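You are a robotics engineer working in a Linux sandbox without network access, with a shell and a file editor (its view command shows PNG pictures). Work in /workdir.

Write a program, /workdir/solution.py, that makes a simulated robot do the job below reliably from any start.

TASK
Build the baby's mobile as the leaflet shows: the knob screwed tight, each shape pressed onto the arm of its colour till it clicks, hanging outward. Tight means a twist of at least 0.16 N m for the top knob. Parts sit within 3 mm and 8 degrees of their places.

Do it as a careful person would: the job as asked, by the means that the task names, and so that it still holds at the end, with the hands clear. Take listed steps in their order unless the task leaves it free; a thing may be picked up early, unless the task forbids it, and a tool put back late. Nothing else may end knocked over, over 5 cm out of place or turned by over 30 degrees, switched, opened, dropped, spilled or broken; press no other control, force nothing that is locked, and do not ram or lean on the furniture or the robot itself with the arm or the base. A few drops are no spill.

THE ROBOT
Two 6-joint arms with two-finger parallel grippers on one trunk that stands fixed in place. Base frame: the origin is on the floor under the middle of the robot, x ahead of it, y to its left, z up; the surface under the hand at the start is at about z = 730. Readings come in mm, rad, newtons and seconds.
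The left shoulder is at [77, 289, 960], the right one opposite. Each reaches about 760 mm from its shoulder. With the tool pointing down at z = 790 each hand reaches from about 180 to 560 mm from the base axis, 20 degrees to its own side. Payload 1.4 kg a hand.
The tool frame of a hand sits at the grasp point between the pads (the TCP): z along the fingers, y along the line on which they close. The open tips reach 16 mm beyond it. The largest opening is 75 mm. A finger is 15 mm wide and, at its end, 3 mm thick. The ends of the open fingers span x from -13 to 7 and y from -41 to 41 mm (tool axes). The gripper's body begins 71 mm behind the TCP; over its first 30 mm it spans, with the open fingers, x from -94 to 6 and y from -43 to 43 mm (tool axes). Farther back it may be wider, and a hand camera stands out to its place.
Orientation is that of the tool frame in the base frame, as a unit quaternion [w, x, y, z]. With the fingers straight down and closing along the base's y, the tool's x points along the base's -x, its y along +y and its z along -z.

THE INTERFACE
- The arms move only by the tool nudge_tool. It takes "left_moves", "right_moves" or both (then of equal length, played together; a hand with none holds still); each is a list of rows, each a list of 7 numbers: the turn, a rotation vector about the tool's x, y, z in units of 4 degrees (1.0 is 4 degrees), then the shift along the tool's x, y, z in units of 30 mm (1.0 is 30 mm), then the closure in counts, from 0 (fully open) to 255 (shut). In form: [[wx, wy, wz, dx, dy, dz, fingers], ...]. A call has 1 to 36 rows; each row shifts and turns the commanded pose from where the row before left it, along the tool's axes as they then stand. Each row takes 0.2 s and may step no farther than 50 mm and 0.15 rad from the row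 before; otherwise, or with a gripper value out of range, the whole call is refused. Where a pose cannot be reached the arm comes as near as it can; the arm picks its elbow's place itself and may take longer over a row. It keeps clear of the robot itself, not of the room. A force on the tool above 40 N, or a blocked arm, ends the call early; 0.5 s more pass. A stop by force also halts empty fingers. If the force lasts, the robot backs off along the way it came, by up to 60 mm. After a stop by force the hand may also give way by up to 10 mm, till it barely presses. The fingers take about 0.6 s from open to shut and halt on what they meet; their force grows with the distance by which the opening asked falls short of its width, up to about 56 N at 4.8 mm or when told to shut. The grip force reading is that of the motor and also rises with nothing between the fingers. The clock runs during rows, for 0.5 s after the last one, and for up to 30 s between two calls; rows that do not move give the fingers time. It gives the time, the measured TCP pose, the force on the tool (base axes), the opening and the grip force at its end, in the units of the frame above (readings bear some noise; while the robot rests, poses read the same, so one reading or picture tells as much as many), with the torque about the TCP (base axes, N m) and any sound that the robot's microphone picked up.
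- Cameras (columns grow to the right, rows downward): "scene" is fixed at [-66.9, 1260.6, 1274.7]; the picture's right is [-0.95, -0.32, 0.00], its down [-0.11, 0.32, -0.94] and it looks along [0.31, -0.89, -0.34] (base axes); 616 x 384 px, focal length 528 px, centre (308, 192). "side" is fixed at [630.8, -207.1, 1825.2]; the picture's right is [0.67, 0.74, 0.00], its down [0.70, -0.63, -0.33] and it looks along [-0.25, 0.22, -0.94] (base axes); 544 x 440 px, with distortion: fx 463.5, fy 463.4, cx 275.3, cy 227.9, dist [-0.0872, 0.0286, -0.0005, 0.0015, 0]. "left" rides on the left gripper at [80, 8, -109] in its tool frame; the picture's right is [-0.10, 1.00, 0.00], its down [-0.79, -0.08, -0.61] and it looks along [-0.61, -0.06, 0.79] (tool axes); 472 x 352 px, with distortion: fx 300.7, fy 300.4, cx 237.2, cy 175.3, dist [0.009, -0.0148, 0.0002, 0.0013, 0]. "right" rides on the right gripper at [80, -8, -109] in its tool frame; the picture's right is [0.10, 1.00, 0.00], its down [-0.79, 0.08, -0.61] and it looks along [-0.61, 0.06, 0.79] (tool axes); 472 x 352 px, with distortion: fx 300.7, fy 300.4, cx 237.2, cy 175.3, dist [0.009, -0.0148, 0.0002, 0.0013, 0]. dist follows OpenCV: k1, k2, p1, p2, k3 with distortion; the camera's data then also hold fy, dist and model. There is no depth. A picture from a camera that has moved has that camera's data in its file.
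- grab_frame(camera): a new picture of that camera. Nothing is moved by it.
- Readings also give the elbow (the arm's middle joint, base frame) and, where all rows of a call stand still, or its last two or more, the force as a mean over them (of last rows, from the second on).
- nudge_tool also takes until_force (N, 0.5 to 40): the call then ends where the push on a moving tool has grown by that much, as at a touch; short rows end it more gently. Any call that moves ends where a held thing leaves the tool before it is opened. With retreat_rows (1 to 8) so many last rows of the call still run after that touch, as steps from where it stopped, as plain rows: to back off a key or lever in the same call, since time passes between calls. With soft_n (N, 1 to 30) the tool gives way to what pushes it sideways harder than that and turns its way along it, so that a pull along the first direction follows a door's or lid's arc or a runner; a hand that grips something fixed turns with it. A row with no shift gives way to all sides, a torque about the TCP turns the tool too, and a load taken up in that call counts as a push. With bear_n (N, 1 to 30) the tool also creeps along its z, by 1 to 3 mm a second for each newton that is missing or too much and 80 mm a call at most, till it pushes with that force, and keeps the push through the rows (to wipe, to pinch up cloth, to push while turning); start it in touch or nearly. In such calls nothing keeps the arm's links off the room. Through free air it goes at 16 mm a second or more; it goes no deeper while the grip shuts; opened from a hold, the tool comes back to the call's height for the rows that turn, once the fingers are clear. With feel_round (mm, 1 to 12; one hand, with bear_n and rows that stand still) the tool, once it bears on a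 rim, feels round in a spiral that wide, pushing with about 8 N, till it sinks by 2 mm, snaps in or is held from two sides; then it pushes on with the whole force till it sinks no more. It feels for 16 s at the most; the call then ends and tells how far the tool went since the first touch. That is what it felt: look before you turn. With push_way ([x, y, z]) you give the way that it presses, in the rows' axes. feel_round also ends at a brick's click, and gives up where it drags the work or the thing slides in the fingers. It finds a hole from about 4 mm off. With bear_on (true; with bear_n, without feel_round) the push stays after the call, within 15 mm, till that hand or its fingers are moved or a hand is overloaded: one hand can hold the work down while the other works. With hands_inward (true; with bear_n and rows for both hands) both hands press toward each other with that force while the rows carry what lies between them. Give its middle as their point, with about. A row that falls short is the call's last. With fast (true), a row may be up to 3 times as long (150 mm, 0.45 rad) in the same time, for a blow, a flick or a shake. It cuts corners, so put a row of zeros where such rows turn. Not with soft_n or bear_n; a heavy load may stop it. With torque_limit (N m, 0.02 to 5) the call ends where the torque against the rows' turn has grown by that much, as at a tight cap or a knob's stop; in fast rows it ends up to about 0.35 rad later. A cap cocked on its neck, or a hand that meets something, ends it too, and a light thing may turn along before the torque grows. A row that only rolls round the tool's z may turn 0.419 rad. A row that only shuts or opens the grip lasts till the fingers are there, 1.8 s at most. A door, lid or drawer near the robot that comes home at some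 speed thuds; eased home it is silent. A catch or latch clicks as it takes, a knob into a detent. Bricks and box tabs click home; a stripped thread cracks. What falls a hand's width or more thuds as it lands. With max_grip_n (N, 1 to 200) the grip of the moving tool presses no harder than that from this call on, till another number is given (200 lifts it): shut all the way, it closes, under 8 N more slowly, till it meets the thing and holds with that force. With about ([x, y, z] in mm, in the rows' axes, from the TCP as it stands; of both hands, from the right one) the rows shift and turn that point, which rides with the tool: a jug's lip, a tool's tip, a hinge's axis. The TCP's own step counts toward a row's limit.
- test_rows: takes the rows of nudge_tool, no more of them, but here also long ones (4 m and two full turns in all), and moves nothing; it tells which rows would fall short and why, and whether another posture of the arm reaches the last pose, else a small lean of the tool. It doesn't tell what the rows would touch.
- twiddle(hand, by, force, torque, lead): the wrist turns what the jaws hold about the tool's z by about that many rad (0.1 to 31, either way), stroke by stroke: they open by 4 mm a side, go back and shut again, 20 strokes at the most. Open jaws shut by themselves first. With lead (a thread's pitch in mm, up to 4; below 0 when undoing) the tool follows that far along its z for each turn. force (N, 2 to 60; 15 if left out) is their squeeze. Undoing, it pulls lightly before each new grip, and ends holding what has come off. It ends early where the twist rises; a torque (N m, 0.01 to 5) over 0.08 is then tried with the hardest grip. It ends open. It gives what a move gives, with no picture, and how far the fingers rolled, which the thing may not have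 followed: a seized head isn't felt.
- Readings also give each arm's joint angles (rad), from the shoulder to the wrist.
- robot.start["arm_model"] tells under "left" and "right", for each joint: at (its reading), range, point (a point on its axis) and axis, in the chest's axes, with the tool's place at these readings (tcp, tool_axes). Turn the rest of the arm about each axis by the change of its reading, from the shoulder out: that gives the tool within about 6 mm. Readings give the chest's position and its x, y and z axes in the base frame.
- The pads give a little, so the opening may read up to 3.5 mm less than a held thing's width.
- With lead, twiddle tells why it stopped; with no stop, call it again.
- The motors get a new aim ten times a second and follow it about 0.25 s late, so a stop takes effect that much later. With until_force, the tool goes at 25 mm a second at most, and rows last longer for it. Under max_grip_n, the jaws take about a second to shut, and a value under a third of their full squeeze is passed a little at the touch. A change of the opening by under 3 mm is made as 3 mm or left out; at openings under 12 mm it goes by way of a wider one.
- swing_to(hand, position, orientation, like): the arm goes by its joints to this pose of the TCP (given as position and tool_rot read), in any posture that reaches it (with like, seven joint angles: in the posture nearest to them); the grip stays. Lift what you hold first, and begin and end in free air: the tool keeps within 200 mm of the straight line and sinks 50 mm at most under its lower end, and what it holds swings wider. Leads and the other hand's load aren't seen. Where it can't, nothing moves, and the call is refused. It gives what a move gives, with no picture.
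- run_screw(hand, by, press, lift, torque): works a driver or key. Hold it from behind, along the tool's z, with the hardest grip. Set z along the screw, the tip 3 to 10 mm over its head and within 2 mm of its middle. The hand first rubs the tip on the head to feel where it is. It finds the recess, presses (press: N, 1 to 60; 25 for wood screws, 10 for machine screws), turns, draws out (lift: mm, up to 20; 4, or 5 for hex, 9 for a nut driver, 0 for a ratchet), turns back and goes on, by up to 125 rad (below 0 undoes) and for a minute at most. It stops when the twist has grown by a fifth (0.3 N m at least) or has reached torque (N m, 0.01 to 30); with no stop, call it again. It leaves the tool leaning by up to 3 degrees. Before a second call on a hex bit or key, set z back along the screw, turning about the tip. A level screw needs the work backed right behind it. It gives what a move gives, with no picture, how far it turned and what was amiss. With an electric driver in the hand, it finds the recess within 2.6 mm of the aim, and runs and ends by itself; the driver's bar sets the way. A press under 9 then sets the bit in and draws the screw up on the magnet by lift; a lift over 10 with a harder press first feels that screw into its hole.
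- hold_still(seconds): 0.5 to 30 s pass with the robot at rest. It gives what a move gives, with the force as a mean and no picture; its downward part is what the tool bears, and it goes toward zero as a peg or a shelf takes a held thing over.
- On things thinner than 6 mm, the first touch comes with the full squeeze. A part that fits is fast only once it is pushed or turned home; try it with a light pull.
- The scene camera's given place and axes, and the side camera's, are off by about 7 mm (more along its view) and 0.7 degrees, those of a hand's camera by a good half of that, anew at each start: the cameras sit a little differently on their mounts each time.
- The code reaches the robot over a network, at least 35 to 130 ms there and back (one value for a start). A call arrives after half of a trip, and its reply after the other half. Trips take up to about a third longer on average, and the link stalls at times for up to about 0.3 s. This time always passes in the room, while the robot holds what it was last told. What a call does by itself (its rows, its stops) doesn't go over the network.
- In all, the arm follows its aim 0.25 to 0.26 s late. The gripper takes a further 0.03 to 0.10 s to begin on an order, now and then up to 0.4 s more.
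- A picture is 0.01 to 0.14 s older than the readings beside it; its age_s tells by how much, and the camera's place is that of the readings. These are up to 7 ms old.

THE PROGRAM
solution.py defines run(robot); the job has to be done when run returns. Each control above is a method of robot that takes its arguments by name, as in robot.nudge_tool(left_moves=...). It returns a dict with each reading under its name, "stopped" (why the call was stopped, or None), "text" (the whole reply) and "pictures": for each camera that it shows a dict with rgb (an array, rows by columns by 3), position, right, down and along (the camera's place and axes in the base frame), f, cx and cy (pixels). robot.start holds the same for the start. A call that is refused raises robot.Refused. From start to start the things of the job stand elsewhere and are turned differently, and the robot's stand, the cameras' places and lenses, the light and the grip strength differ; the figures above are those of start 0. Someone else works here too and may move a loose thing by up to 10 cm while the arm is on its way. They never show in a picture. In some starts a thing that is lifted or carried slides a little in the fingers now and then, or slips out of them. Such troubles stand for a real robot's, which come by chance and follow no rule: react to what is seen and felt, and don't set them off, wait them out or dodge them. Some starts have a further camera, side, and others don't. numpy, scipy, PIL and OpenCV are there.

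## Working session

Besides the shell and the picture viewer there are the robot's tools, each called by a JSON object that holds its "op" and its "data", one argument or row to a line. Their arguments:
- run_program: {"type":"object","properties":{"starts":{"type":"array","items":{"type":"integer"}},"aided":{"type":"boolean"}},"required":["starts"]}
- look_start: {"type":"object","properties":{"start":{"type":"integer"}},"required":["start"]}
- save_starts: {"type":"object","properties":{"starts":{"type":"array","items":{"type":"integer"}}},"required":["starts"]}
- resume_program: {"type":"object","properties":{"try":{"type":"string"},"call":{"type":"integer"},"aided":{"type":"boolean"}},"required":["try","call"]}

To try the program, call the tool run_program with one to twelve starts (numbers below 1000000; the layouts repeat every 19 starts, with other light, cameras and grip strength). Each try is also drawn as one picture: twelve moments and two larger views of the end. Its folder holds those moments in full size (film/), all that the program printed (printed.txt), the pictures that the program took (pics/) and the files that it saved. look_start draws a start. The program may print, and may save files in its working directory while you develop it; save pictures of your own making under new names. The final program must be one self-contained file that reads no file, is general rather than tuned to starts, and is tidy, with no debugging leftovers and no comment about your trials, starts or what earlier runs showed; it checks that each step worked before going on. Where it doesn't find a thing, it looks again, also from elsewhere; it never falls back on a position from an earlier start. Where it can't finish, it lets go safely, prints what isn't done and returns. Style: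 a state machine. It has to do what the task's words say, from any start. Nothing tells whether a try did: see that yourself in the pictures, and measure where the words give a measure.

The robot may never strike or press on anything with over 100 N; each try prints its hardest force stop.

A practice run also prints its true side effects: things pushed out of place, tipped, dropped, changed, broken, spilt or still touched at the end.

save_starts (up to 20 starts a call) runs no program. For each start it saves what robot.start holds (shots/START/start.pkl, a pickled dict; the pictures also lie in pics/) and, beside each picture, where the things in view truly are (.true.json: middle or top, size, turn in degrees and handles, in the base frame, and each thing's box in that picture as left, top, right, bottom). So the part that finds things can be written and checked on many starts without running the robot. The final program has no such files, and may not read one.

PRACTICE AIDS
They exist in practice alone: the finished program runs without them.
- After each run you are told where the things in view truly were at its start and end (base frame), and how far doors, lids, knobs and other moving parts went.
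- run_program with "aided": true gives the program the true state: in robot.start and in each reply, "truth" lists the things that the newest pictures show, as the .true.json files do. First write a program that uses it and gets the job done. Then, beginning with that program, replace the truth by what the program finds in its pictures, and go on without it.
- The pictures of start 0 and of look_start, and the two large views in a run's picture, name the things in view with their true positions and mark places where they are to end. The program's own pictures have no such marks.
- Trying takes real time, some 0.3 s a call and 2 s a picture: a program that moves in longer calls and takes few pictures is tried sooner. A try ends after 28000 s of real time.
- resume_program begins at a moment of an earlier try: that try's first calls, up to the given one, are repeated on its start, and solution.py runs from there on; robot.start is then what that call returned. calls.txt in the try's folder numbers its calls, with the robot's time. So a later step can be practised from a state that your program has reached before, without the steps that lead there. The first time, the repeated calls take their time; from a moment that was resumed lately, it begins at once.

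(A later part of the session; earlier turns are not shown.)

```bash
cd /workdir; ls; ls src dev; wc -l src/*; ls runs | tail -20
```

```text
crops.py
dev
kin.py
lg
mk.py
mont.py
pics
plot.py
runs
shots
solution.py
src
start0
tr.py
v
dev:
004_start13.cam
004_start18.cam
004_start3.cam
b1.pkl
b1.py
b2.py
base0.py
base1.py
c1.py
c2.py
c3.py
cal0.py
cal1.py
cal2.py
colours.pkl
d1.py
dbg.py
e2.py
e3.py
e4.py
e5.py
ed.py
g1.py
g2.py
g3.pkl
g3.py
g4.py
geo.py
k5.py
km.pkl
km.py
km2.py
km3.py
m1.py
map.py
p1.py
p2.py
p3.py
p4.py
p5.py
p6.py
plib.py
q1.py
q2.py
q3.py
r.sh
replay.py
servo.py
sh.py
sh1.pkl
sh1.py
sh2.pkl
sh2.py
show.py
st.py
st2.py
surveys.txt
sv2.py
t1.py
t10.py
t11.py
t12.py
t2.py
t3.py
t4.py
t5.py
t6.py
t7.py
t8.py
t9.py
tk.py
trace.py
two.sh
worlds
wrap.py
x1.py
x2.py
x3.py
x4.py
x5.py
x6.py
xlib.py

src:
a_head.py
b_kin.py
c_mesh.py
d_est.py
e_vis.py
f_plan.py
g_move.py
h_look.py
i_job.py
   105 src/a_head.py
    77 src/b_kin.py
   234 src/c_mesh.py
   201 src/d_est.py
   541 src/e_vis.py
   532 src/f_plan.py
   254 src/g_move.py
    55 src/h_look.py
   603 src/i_job.py
  2602 total
033_start4
034_start1
034_start2
035_start1
035_start2
035_start3
036_start1
037_start1
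038_start1
039_start1
040_start1
041_start1
042_start0
042_start2
042_start3
042_start4
042_start5
042_start6
042_start7
042_start8
```

```bash
cd /workdir; cat src/i_job.py
```

```text
# ---------------------------------------------------------------------------------------------------------------------
# The job

PATIENCE = 9  # how many setbacks are borne for one part
THREAD_PITCH = 1.25
TIGHT = 0.33  # N m: the reading that proves the knob tight; about 0.1 of it is the wrist's own friction
HOVER = 3.5  # how far over its guide a part is aligned
SEARCH_SPOTS = [np.array([x, y, BOARD_Z]) for x in (250.0, 400.0, 550.0, 690.0) for y in range(-600, 601, 150)]


class State(Enum):
    SURVEY = auto()
    CHOOSE = auto()
    LOCATE = auto()
    PICK = auto()
    CARRY = auto()
    LAY = auto()
    SLIDE_ON = auto()
    START_THREAD = auto()
    CLICK_ON = auto()
    RELEASE = auto()
    TIGHTEN = auto()
    TURN = auto()
    INSPECT = auto()
    RECOVER = auto()
    FINISH = auto()


class Job:
    """The state machine. Each state is a method of the same name that gives the next one."""

    def __init__(self, robot):
        self.cell = Cell(robot)
        self.world, self.hands = self.cell.world, self.cell.hands
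        self.state, self.part, self.plan, self.hand = State.SURVEY, None, None, self.hands["left"]
        self.sought, self.site, self.turn_left = None, None, 0.0
        self.tight = self.upright = self.inspected = False
        self.setbacks, self.shunned = Counter(), {name: [] for name in PARTS}

    def step(self):
        try:
            self.state = getattr(self, self.state.name.lower())()
        except (Setback, self.cell.robot.Refused) as trouble:
            print(f"{self.state.name.lower()} ({self.part}): {trouble}")
            self.setbacks[self.part] += 1
            self.state = State.RECOVER

    # -- Taking stock

    def survey(self):
        """Calibrates the cameras, and looks over the whole table."""
        world, hands = self.world, self.hands.values()
        for hand in hands:
            hand.travel(view_joints(world, hand.side, *OVERVIEW))
        for hand in hands:
            hand.open(22)
            sight = hand.sight()
            sight.calibrate_mount()
            sight.calibrate_colours()
            hand.open()
        sights = [hand.sight() for hand in hands]
        for sight in sights:
            sight.calibrate_mount()
        if not find_board(world, sights):
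            raise Setback("no board in sight")
        for sight in sights:
            sight.study()
            sight.note_clutter()
        for hand in hands:
            for view in VIEWS:
                hand.travel(view_joints(world, hand.side, *view))
                sights.append(hand.look())
                sights[-1].note_clutter()
            hand.travel(PARKED)
        find_leaflet(world, sights)
        return State.CHOOSE

    def choose(self):
        """Finds the next step from what the world holds."""
        world, quitting = self.world, max(self.setbacks.values(), default=0) > PATIENCE
        if self.holding():
            self.sought = "foot"
            return State.CARRY if quitting or self.part == "foot" or "foot" in world.sure else State.LOCATE
        if quitting:
            return State.FINISH
        if "board" not in world:
            return State.SURVEY
        for self.sought in PARTS:
            if not (world.built_in(self.sought) or self.sought in world.sure):
                self.part = self.sought
                return State.LOCATE
        if self.site is None:
            self.site = choose_site(world)
        if self.foot_astray():
            return self.choose_for_site()
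        for self.part in ("mast", "disc", *ARMS, "knob"):
            if not world.built_in(self.part):
                return self.take_up(self.planner().plan(self.goals(), world.pose("foot")[:3, 3]))
        shapes = [name for name in SHAPES if not world.built_in(name)]
        if not self.tight:
            return State.TIGHTEN
        if not (shapes or self.upright):
            self.turn_left = 0
            return State.TURN
        if shapes:
            self.part = shapes[0]
            self.turn_left, name, plan = plan_shapes(world, shapes, self.shunned) or (0, shapes[0], None)
            self.part = "knob" if self.turn_left else name
            return State.TURN if self.turn_left else self.take_up(plan)
        return State.FINISH if self.inspected else State.INSPECT

    def foot_astray(self):
        return self.world.loose("foot") and norm(self.world.pose("foot")[:3, 3] - self.site) > 20

    def choose_for_site(self):
        """Clears the foot's site, then brings the foot there."""
        world = self.world
        for self.part in PARTS[1:]:
            if crowding(world, self.part, self.site) > 0:
                later = goals_of(moved_foot(world, frame(self.site)), "mast") if self.part == "mast" else []
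                rests = resting_places(world, self.part, self.site, MODELS[self.part].rests())
                plan = self.planner().detour(rests, later) or self.planner().detour(rests, [])
                if plan or off_things(world, [self.part], self.site) < FOOT_RADIUS + 8:
                    return self.take_up(plan)
        self.part = "foot"
        return self.take_up(self.planner().plan(self.goals(), self.site))

    def planner(self, held_by=None):
        return Planner(self.world, self.part, held_by, self.shunned[self.part])

    def goals(self):
        if self.part == "foot":
            return [Place(frame(self.site) @ spin(UP, yaw)) for yaw in range(0, 360, 30)]
        return goals_of(self.world, self.part)

    def take_up(self, plan):
        self.plan = plan
        if plan is None:
            raise Setback("no grasp in reach")
        self.hand = self.hands[plan.side]
        return State.PICK

    def holding(self):
        return bool(self.world.children(self.hand.side))

    def view(self, spot, distances):
        """Looks down on a spot with the nearer hand, or else with the other. None if neither can."""
        empty = [hand for hand in self.hands.values() if not self.world.children(hand.side)]
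        for hand in sorted(empty, key=lambda hand: norm(spot - SHOULDERS[hand.side])):
            hand.open()
            if norm((spot - hand.other.pose[:3, 3])[:2]) < 260:
                hand.other.travel(PARKED, polite=True)
            lean = np.append(RANDOM.normal(0, 0.2, 2), 1)
            joints = hand.vantage(spot + 12 * UP, distances, lean, 55, through=self.world.mobile() if self.sought == "foot" else [self.sought])
            if joints is not None:
                hand.travel(joints, polite=True)
                sight = hand.look()
                sight.review()
                return sight
        return None

    def locate(self):
        """Takes close looks at the part till it is sure how it lies. If it isn't there, searches the whole table."""
        world, name = self.world, self.sought
        distances = (270, 380) if name in ARMS or name in ("mast", "foot") else (200, 340)
        if world.children(name):
            return self.locate_mobile()
        tried, spots = [], list(SEARCH_SPOTS)
        usual = world.hints[name][0] if world.hints[name] else world.pose("board")[:3, 3]
        while name not in world.sure:
            if name in world:
                sights = [self.view(world.middle(name), distances) for _ in range(3) if name in world and name not in world.sure]
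                if name in world and any(name in sight.matches for sight in sights if sight):
                    world.sure.add(name)
                elif name in world:
                    world.forget(name)
                continue
            hints = [hint for hint in world.hints[name] if sum(norm(hint - spot) < 60 for spot in tried) < 2]
            if hints and len(tried) < 8 + 2 * (len(SEARCH_SPOTS) - len(spots)):
                spot = max(hints, key=lambda hint: sum(norm(hint - other) < 45 for other in hints)
                           + min(0, off_edge(world, hint)) / 40)
            elif spots:
                spot = spots.pop(np.argmin([norm(spot - usual) for spot in spots]))
            else:
                self.setbacks[name] += PATIENCE // 2
                raise Setback("not found")
            tried.append(spot)
            self.view(spot, distances)
        return State.CHOOSE

    def locate_mobile(self):
        for _ in range(6):
            self.view(self.world.pose("foot")[:3, 3] + 90 * UP, (380, 480))
            if "foot" in self.world.sure:
                return State.CHOOSE
        raise Setback("the mobile doesn't show as it was built")

    # -- Picking, carrying and laying down

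    def pick(self):
        world, name, plan, hand = self.world, self.part, self.plan, self.hand
        planned, point = world.pose(name), carried(inverse(plan.grasp), plan.point)
        hand.open(plan.width + 2 * FINGER_PLAY)
        hand.travel(hand.reach(planned @ plan.grasp @ shift(z=-BACK_OFF)))
        seen = name in hand.look().matches
        if name not in world or norm(world.middle(name) - carried(planned, MODELS[name].middle)) > 9:
            world.sure.discard(name)
            raise Setback("it has been moved")
        self.shunned[name].append(plan)
        hand.line(self.grasp_pose() @ shift(z=-20))
        if not (name in hand.look().matches or seen) or name not in world:
            raise Setback("it doesn't show where the hand expects it")
        hand.settle(self.grasp_pose() @ shift(z=-20), point, 1.2, 3)
        tool = self.grasp_pose()
        hand.line(shift(z=1) @ tool, 8, free=False)
        for attempt in range(8):
            log('near grasp', hand.miss(tool, point))
            if norm(hand.miss(tool, point)) < 1.2 + 0.25 * attempt:
                break
            hand.shove(hand.miss(tool, point) * (0.5 if attempt else 0.9), point)
        log('at grasp', hand.miss(tool, point), hand.force)
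        if norm(hand.miss(tool, point)) > 5:
            raise Setback("the fingers don't get round it")
        hand.grip()
        self.cell.clicked = False
        world.attach(name, hand.side, spread(1.5, 1.5, 2, 2) if plan.firm else spread(2.5, 2.5, 7, 7))
        log('gripped', hand.opening, plan.width)
        self.check_grip()
        hand.line(shift(z=LIFT) @ hand.pose, 8, free=False)
        hand.learn(1.0)
        self.check_load()
        log('lifted', hand.opening, between(inverse(plan.grasp), world.value[name]) * (1, 1, 1, 57, 57, 57))
        self.shunned[name].pop()
        return State.CARRY

    def grasp_pose(self):
        """The planned grasp on the part as it is now known to lie, turned as planned where the part is round."""
        return self.world.pose(self.part) @ self.plan.grasp

    def grip_fits(self):
        return max(0.5, self.plan.width - (6.5 if self.plan.firm else 12)) < self.hand.opening < self.plan.width + 5

    def check_grip(self):
        if not self.grip_fits():
            raise Setback(f"the fingers are {self.hand.opening:.0f} mm apart, not {self.plan.width:.0f}")

    def check_load(self):
        self.check_grip()
        for _ in range(2):
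            sight = self.hand.look()
            if self.part not in sight.missed:
                return sight
        raise Setback("it doesn't show in the hand as it should")

    def carry(self):
        """Plans anew for the part as it sits in the fingers, and takes it over its goal."""
        world, hand, planner = self.world, self.hand, self.planner(self.plan)
        goal, quitting = self.plan.goal, self.setbacks[self.part] > PATIENCE
        aside = quitting or (self.part == "mast" and goal.seat and self.foot_astray())
        goals = [] if aside else self.goals() if goal.seat or self.part == "foot" else [goal]
        site = world.pose("foot")[:3, 3] if world.children("foot") else self.site
        plan = planner.plan(goals, site)
        if plan is None:
            raise Setback("there is no place for it")
        self.plan = plan
        hand.travel(hand.reach(self.over_goal(plan.goal.rise + 5)))
        self.check_load()
        if plan.goal.seat is None:
            return State.LAY
        self.check_seat()
        return State.CLICK_ON if self.part in SHAPES else State.START_THREAD if self.part == "knob" else State.SLIDE_ON

    def goal_pose(self):
        seat = self.plan.goal.seat
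        return self.world.pose(seat.parent) @ seat.pose if seat else self.plan.goal.pose

    def over_goal(self, height):
        """The tool's pose with which the part is this far over its goal."""
        goal = self.goal_pose()
        way = goal[:3, 2] if self.plan.goal.seat else UP
        return frame(height * way) @ goal @ inverse(self.world.value[self.part])

    def misfit(self):
        return between(self.goal_pose(), self.world.pose(self.part))

    def mouth(self):
        """The held part's origin in the tool frame."""
        return self.world.value[self.part][:3, 3]

    def let_go(self):
        self.hand.open(self.hand.opening + 3 + 2 * FINGER_PLAY)

    def lay(self):
        world, name, hand = self.world, self.part, self.hand
        shell = carried(self.goal_pose(), MODELS[name].cloud)
        if off_things(world, [other for other in world.things() if world.loose(other)], shell).min() < 3:
            self.plan = self.plan._replace(goal=Place(shift(z=-100) @ self.plan.goal.pose))
            raise Setback("its place has been taken")
        hand.line(self.over_goal(6))
        hand.settle(self.over_goal(6), self.mouth(), 2, 2)
        if name == "foot":
            hand.droop = DROOP
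        hand.line(self.over_goal(-0.7), 4, free=False)
        log('down', self.misfit(), hand.force)
        self.let_go()
        world.add(name, None, self.plan.goal.pose, spread(3, 3, 4, 4))
        if name == "foot":
            world.rest(name)
        hand.line(hand.pose @ shift(z=-BACK_OFF))
        hand.look().review()
        return State.CHOOSE

    # -- Putting parts on their seats

    def weakest(self):
        """The level direction in which the part's place over its seat is least sure, and the deviation in it."""
        turn = self.world.pose(self.part)[:2, :3]
        values, vectors = np.linalg.eigh(turn @ self.world.doubt(self.plan.goal.seat.parent, self.part)[:3, :3] @ turn.T)
        return np.append(vectors[:, 1], 0), np.sqrt(values[1])

    def watch(self, point, rise=0.7, distances=(230, 400), **options):
        """Brings the other hand to where it sees a point from the side."""
        other = self.hand.other
        other.open()
        way = unit((SHOULDERS[other.side] - point) * (1, 1, 0)) + rise * UP
        joints = other.vantage(point, distances, way, 70, **options)
        log('vantage', joints)
        other.travel(PARKED if joints is None else joints, polite=True)

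    def watch_seat(self):
        seat, ends = self.plan.goal.seat, (self.over_goal(0), self.over_goal(0) @ shift(z=-BACK_OFF))
        self.watch(carried(self.goal_pose(), seat.entry * UP), avoid=[self.weakest()[0]], through=(self.part, seat.parent),
                   others=[self.hand.reach(end) for end in ends])

    def check_seat(self):
        if self.plan.goal.seat.parent not in self.world or norm(between(self.plan.goal.pose, self.goal_pose())[:3]) > 35:
            self.world.sure.discard("foot")
            raise Setback("its seat has moved")
        if "foot" not in self.world.sure and self.part != "mast":
            raise Setback("its seat isn't where it was")

    def check_fit(self, jolt):
        """Looks at the part and its seat with both cameras, after a touch that may have shifted both by this much."""
        pivot = adjoint(inverse(self.world.value[self.part]) @ shift(z=8))[:, 4] * 3 * DEGREE
        self.world.loosen(self.part, jolt ** 2 * (spread(0.5, 0.5, 0.5, 0.5) + np.outer(pivot, pivot)))
        if self.part != "mast":
            self.world.loosen("mast", jolt ** 2 * 4 * WOBBLE)
        if self.part in SHAPES:
            self.world.loosen(self.plan.goal.seat.parent, jolt ** 2 * spread(0, 0, 0.3, 0.3))
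        sights = self.check_load(), self.hand.other.look()
        if any(sight.confirms() for sight in sights):
            self.world.sure.add("foot")
        self.check_seat()
        log('fit', self.misfit() * (1, 1, 1, 57, 57, 57), '%.2f' % self.weakest()[1], self.hand.force, 'mast', twist(self.world.pose('mast'))[:2], self.world.pose('mast')[:2, 2] * 57)

    def align(self, height, aside):
        """Holds the part over its seat, and corrects its place by both cameras."""
        hand = self.hand
        hand.line(frame(aside) @ self.over_goal(height), 6)
        for attempt in range(5):
            hand.settle(frame(aside) @ self.over_goal(height), self.mouth(), 0.6, 4)
            if attempt and self.weakest()[1] > 0.5:
                self.watch_seat()
            self.check_fit(0.2)
            miss = norm(hand.miss(frame(aside) @ self.over_goal(height), self.mouth())[:2])
            if max(miss - 0.2, self.weakest()[1]) < 0.5 + 0.1 * attempt and norm(self.misfit()[3:]) < 1.5 * DEGREE:
                return

    def guide_on(self, depth, pecks):
        """Lowers the part by some depth onto the guide of its seat. While it lands on top of it, tries again."""
        hand, goal = self.hand, self.plan.goal
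        self.watch_seat()
        hand.other.look()
        self.check_seat()
        hand.settle(self.over_goal(goal.rise - 5), self.mouth(), 1.2, 3)
        self.check_fit(0.2)
        for peck in range(pecks):
            self.align(goal.seat.entry + HOVER, RANDOM.normal(0, min(0.08 * peck, 0.6), 3) * (1, 1, 0))
            drop = self.misfit()[2] - goal.seat.entry + depth + 1.5
            hand.shove(-drop * UP, self.mouth())
            log('peck', peck, self.misfit() * (1, 1, 1, 57, 57, 57), hand.force)
            self.check_fit(1)
            if self.misfit()[2] < goal.seat.entry - 0.55 * depth and norm(self.misfit()[:2]) < 3:
                return
            hand.shove(drop * UP, self.mouth())
        self.give_up_grasp("it doesn't go onto its seat")

    def give_up_grasp(self, why):
        self.shunned[self.part].append(self.plan)
        self.plan = self.plan._replace(firm=False)
        raise Setback(why)

    def slide_on(self):
        """The mast is pushed down to the bottom of its socket; the disc and the arms slide home once they are guided."""
        hand, entry = self.hand, self.plan.goal.seat.entry
        self.guide_on(6, 6)
        lowest = 0 if self.part == "mast" else max(0, entry - 14)
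        hand.line(self.over_goal(lowest), 4, free=False)
        for newtons in (3, 5, 5, 8, 8, 8):
            log('slid', self.misfit() * (1, 1, 1, 57, 57, 57), hand.force)
            if self.misfit()[2] < lowest + 2:
                return State.RELEASE
            hand.push(self.over_goal(max(lowest, self.misfit()[2] - 4)), -newtons * UP, self.mouth())
            self.check_fit(0.5)
        if self.part == "mast":
            self.give_up_grasp("it sticks in its socket")
        return State.RELEASE

    def start_thread(self):
        """Lowers the knob onto its stud, and gives it a first stroke."""
        hand = self.hand
        self.guide_on(4.5, 14)
        hand.sweep(stroke_from(self.world, hand.side, self.goal_pose(), self.over_goal(0))[:17], -3 * UP)
        return State.RELEASE

    def click_on(self):
        """Lowers a shape's cap over its pin, and presses ever harder till it clicks.

        The push leans toward the foot, which then cannot tip. The hand follows the pin as the mast yields in its socket.
        """
        hand = self.hand
        self.upright = self.inspected = False
        self.guide_on(6.5, 8)
        way, start = self.goal_pose()[:3, :3] @ (-0.4, 0, -1), self.over_goal(0)
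        for newtons in (5, 9, 13, 17, 21, 25, 29, 33, 36):
            if self.cell.clicked or self.misfit()[2] > 7 or norm(self.misfit()[:2]) > 3.5 or self.mast_lean() > 7:
                break
            hand.push(self.over_goal(min(3, self.misfit()[2])), newtons * way, self.mouth(), 2)
            log('press', newtons, self.cell.clicked, full('foot'), full('mast'))
            self.check_fit(1)
        for part in (0.4, 0):
            hand.push(start if part == 0 else self.over_goal(0), part * newtons * way, self.mouth())
            self.check_fit(1.5)
        if not self.cell.clicked:
            self.give_up_grasp("it doesn't click")
        return State.RELEASE

    def mast_lean(self):
        return np.arccos(self.world.pose("mast")[2, 2]) / DEGREE

    def release(self):
        """Lets go of a part on its seat, and checks that it sits there."""
        world, name, hand, seat = self.world, self.part, self.hand, self.plan.goal.seat
        height = self.misfit()[2]
        hand.push(hand.pose if name == "knob" else self.over_goal(max(0, height)), 0 * UP, self.mouth())
        self.let_go()
        self.cell.clicked = False
        world.rest("foot")
        world.add(name, seat.parent, seat.pose, spread(0.2, 1 + max(0, height) / 2, 0.7, 2))
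        world.loosen("mast", 4 * WOBBLE)
        hand.line(hand.pose @ shift(z=-BACK_OFF))
        sights = hand.look(), hand.other.look()
        log('seated', self.misfit() * (1, 1, 1, 57, 57, 57), world.pose('mast')[:2, 2] * 57)
        if not any(name in sight.matches for sight in sights):
            self.sought = name
            self.view(world.middle(name), (200, 340))
        if not world.best_view[name]:
            world.forget(name)
            raise Setback("it doesn't show on its seat")
        return State.CHOOSE

    # -- Turning the knob and the mobile

    def take_top(self, centre, tool, width):
        """Brings the open fingers round the knob or the hubs, and grips. Gives the tool's pose with the mast upright."""
        world, hand = self.world, self.hand
        tool = frame(centre - carried(tool, PAD)) @ tool
        hand.line(tool, 8)
        hand.settle(tool, PAD, 1.3, 3)
        hand.grip()
        log('top grip', hand.opening, self.cell.reply[hand.side + '_finger_force'])
        if abs(hand.opening - width) > 4.5:
            raise Setback("the top of the mobile isn't between the fingers")
        return frame((world.pose("foot")[:3, 3] - centre) * (1, 1, 0)) @ tool

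    def tighten(self):
        """Turns the knob, stroke by stroke, till it is down and has twice withstood the twist that makes it tight.

        The foot slips on the felt only at a greater twist than that, the more so as the hand bears down on it.
        """
        world, proofs = self.world, 0
        side, start = plan_stroke(world, world.pose("knob") @ shift(z=12), range(0, 360, 10))
        hand = self.hand = self.hands[side]
        hand.open(52)
        hand.travel(hand.reach(start @ shift(z=-BACK_OFF / 2)))
        hand.look()
        postures = [hand.reach(tool) for tool in stroke_from(world, side, world.pose("knob"), start)[::6]]
        self.watch(world.middle("knob") - 20 * UP, 0.6, (320, 430), through=PARTS, others=postures)
        hand.other.look()
        for _ in range(30):
            tool = self.take_top(carried(world.pose("knob"), 12 * UP), start, 28)
            stroke = stroke_from(world, side, world.pose("foot"), tool, 75 if proofs else 200)
            if len(stroke) < 6:
                raise Setback("the hand can't turn the knob from here")
            hand.sweep(stroke, (-7 if proofs else -2) * UP)
            strained = hand.torque[2] > TIGHT
            log('stroke', len(stroke), hand.force, hand.torque)
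            if proofs:
                hand.push(stroke[-1], 0 * UP, PAD)
            hand.open(52)
            dragged = self.follow_stroke(STROKE_STEP * (len(stroke) - 1)) > 12
            proofs += (strained or dragged) and world.value["knob"][2, 3] < STACK_TOP + 1.5
            if proofs == 2:
                self.tight = True
                hand.line(hand.pose @ shift(z=-BACK_OFF / 2))
                return State.CHOOSE
            hand.sweep([*stroke[::-3], stroke[0]], fast=True)
        raise Setback("the knob doesn't get tight")

    def follow_stroke(self, degrees):
        """Sees how far the knob has come down in a stroke. Gives the degrees by which the mobile has turned along."""
        world = self.world
        world.value["knob"] = shift(z=max(STACK_TOP, world.value["knob"][2, 3] - THREAD_PITCH * degrees / 360))
        world.loosen("knob", spread(0, 0.4, 0.2, 0))
        world.loosen("mast", WOBBLE)
        before, sights = yaw_of(world.pose("mast")), [hand.sight() for hand in (self.hand.other, self.hand)]
        if not any(sight.find_mobile(15) for sight in sights):
            raise Setback("the mobile's arms don't show")
        for sight in sights:
            sight.study()
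        log('turned %.0f of %.0f' % ((before - yaw_of(world.pose("mast")) + 30) % 360 - 30, degrees), 'knob', world.value['knob'][:3, 3], 'foot', world.pose('foot')[:3, 3], world.pose('mast')[:2, 2] * 57, full('knob'))
        return (before - yaw_of(world.pose("mast")) + 30) % 360 - 30

    def turn(self):
        """Takes the mobile by the flats of its upper hubs, sets its mast upright, and turns it on the felt."""
        world, lowest = self.world, next(iter(ARMS))
        hubs = shift(z=2 * ARM_HEIGHT + 4)
        side, start = plan_stroke(world, world.pose(lowest) @ hubs, (90, 270), self.turn_left)
        hand = self.hand = self.hands[side]
        hand.open(52)
        hand.travel(hand.reach(start @ shift(z=-BACK_OFF)))
        hand.look()
        self.check_mobile()
        start = self.take_top((world.pose(lowest) @ hubs)[:3, 3], start, 33)
        stroke = stroke_from(world, side, world.pose("foot"), start, self.turn_left)
        if len(stroke) == 0:
            raise Setback("the hand can't turn the mobile from here")
        degrees = np.copysign(STROKE_STEP * (len(stroke) - 1), self.turn_left)
        world.loosen("foot", spread(3, 0, 0, 4))
        world.value["foot"] = world.value["foot"] @ spin(UP, -degrees)
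        world.reset("mast", upright(world.value["mast"]), 4 * WOBBLE)
        hand.sweep(stroke)
        log('hub stroke', degrees, self.turn_left, hand.force, self.cell.reply[side + '_wrist_torque'], hand.miss(stroke[-1], PAD))
        hand.settle(stroke[-1], PAD, 1.0, 2)
        hand.open(52)
        hand.line(hand.pose @ shift(z=-BACK_OFF))
        hand.look()
        log('after turn', world.pose('foot')[:3, 3], world.pose('mast')[:2, 2] * 57, full('foot'), full('mast'))
        self.turn_left -= degrees
        if abs(self.turn_left) > STROKE_STEP and degrees:
            return State.TURN
        world.sure.discard("foot")
        self.upright = True
        return State.CHOOSE

    def check_mobile(self):
        if "foot" not in self.world.sure:
            raise Setback("the mobile isn't where it was")

    # -- Ending

    def inspect(self):
        """Looks at the mobile from both sides: every shape has to hang on its pin."""
        world, seen = self.world, set()
        for name in SHAPES:
            if name not in seen:
                self.part = self.sought = name
                sights = [self.view(world.middle(name) + 30 * UP, (230, 380)) for _ in range(2)]
                seen.update(*(sight.matches for sight in sights if sight))
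            if name not in seen:
                world.forget(name)
                raise Setback("it doesn't hang on its pin any more")
        self.inspected = True
        return State.CHOOSE

    def recover(self):
        """Frees the hand, and gives up the belief in a load that isn't there."""
        world, hand = self.world, self.hand
        if self.setbacks[self.part] > PATIENCE + 5:
            return State.FINISH
        for each in self.hands.values():
            if each.astray:
                each.resync()
        hand.play([], rest=2)
        if self.cell.clicked and self.holding() and self.part in SHAPES and self.plan.goal.seat:
            return State.RELEASE
        if self.holding() and not (self.grip_fits() and self.part not in hand.look().missed):
            world.forget(self.part)
        if not self.holding() and hand.closure == 255:
            self.let_go()
        hand.withdraw()
        if "board" in world:
            hand.look()
        world.sure.discard(self.part)
        return State.CHOOSE

    def finish(self):
        for hand in self.hands.values():
            hand.open()
            hand.travel(PARKED, polite=True)
        undone = [name for name in PARTS[1:] if not self.world.built_in(name)] + ["tightening the knob"] * (not self.tight)
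        print("Not done: " + ", ".join(undone) if undone else "The mobile is built.")
        return None
```

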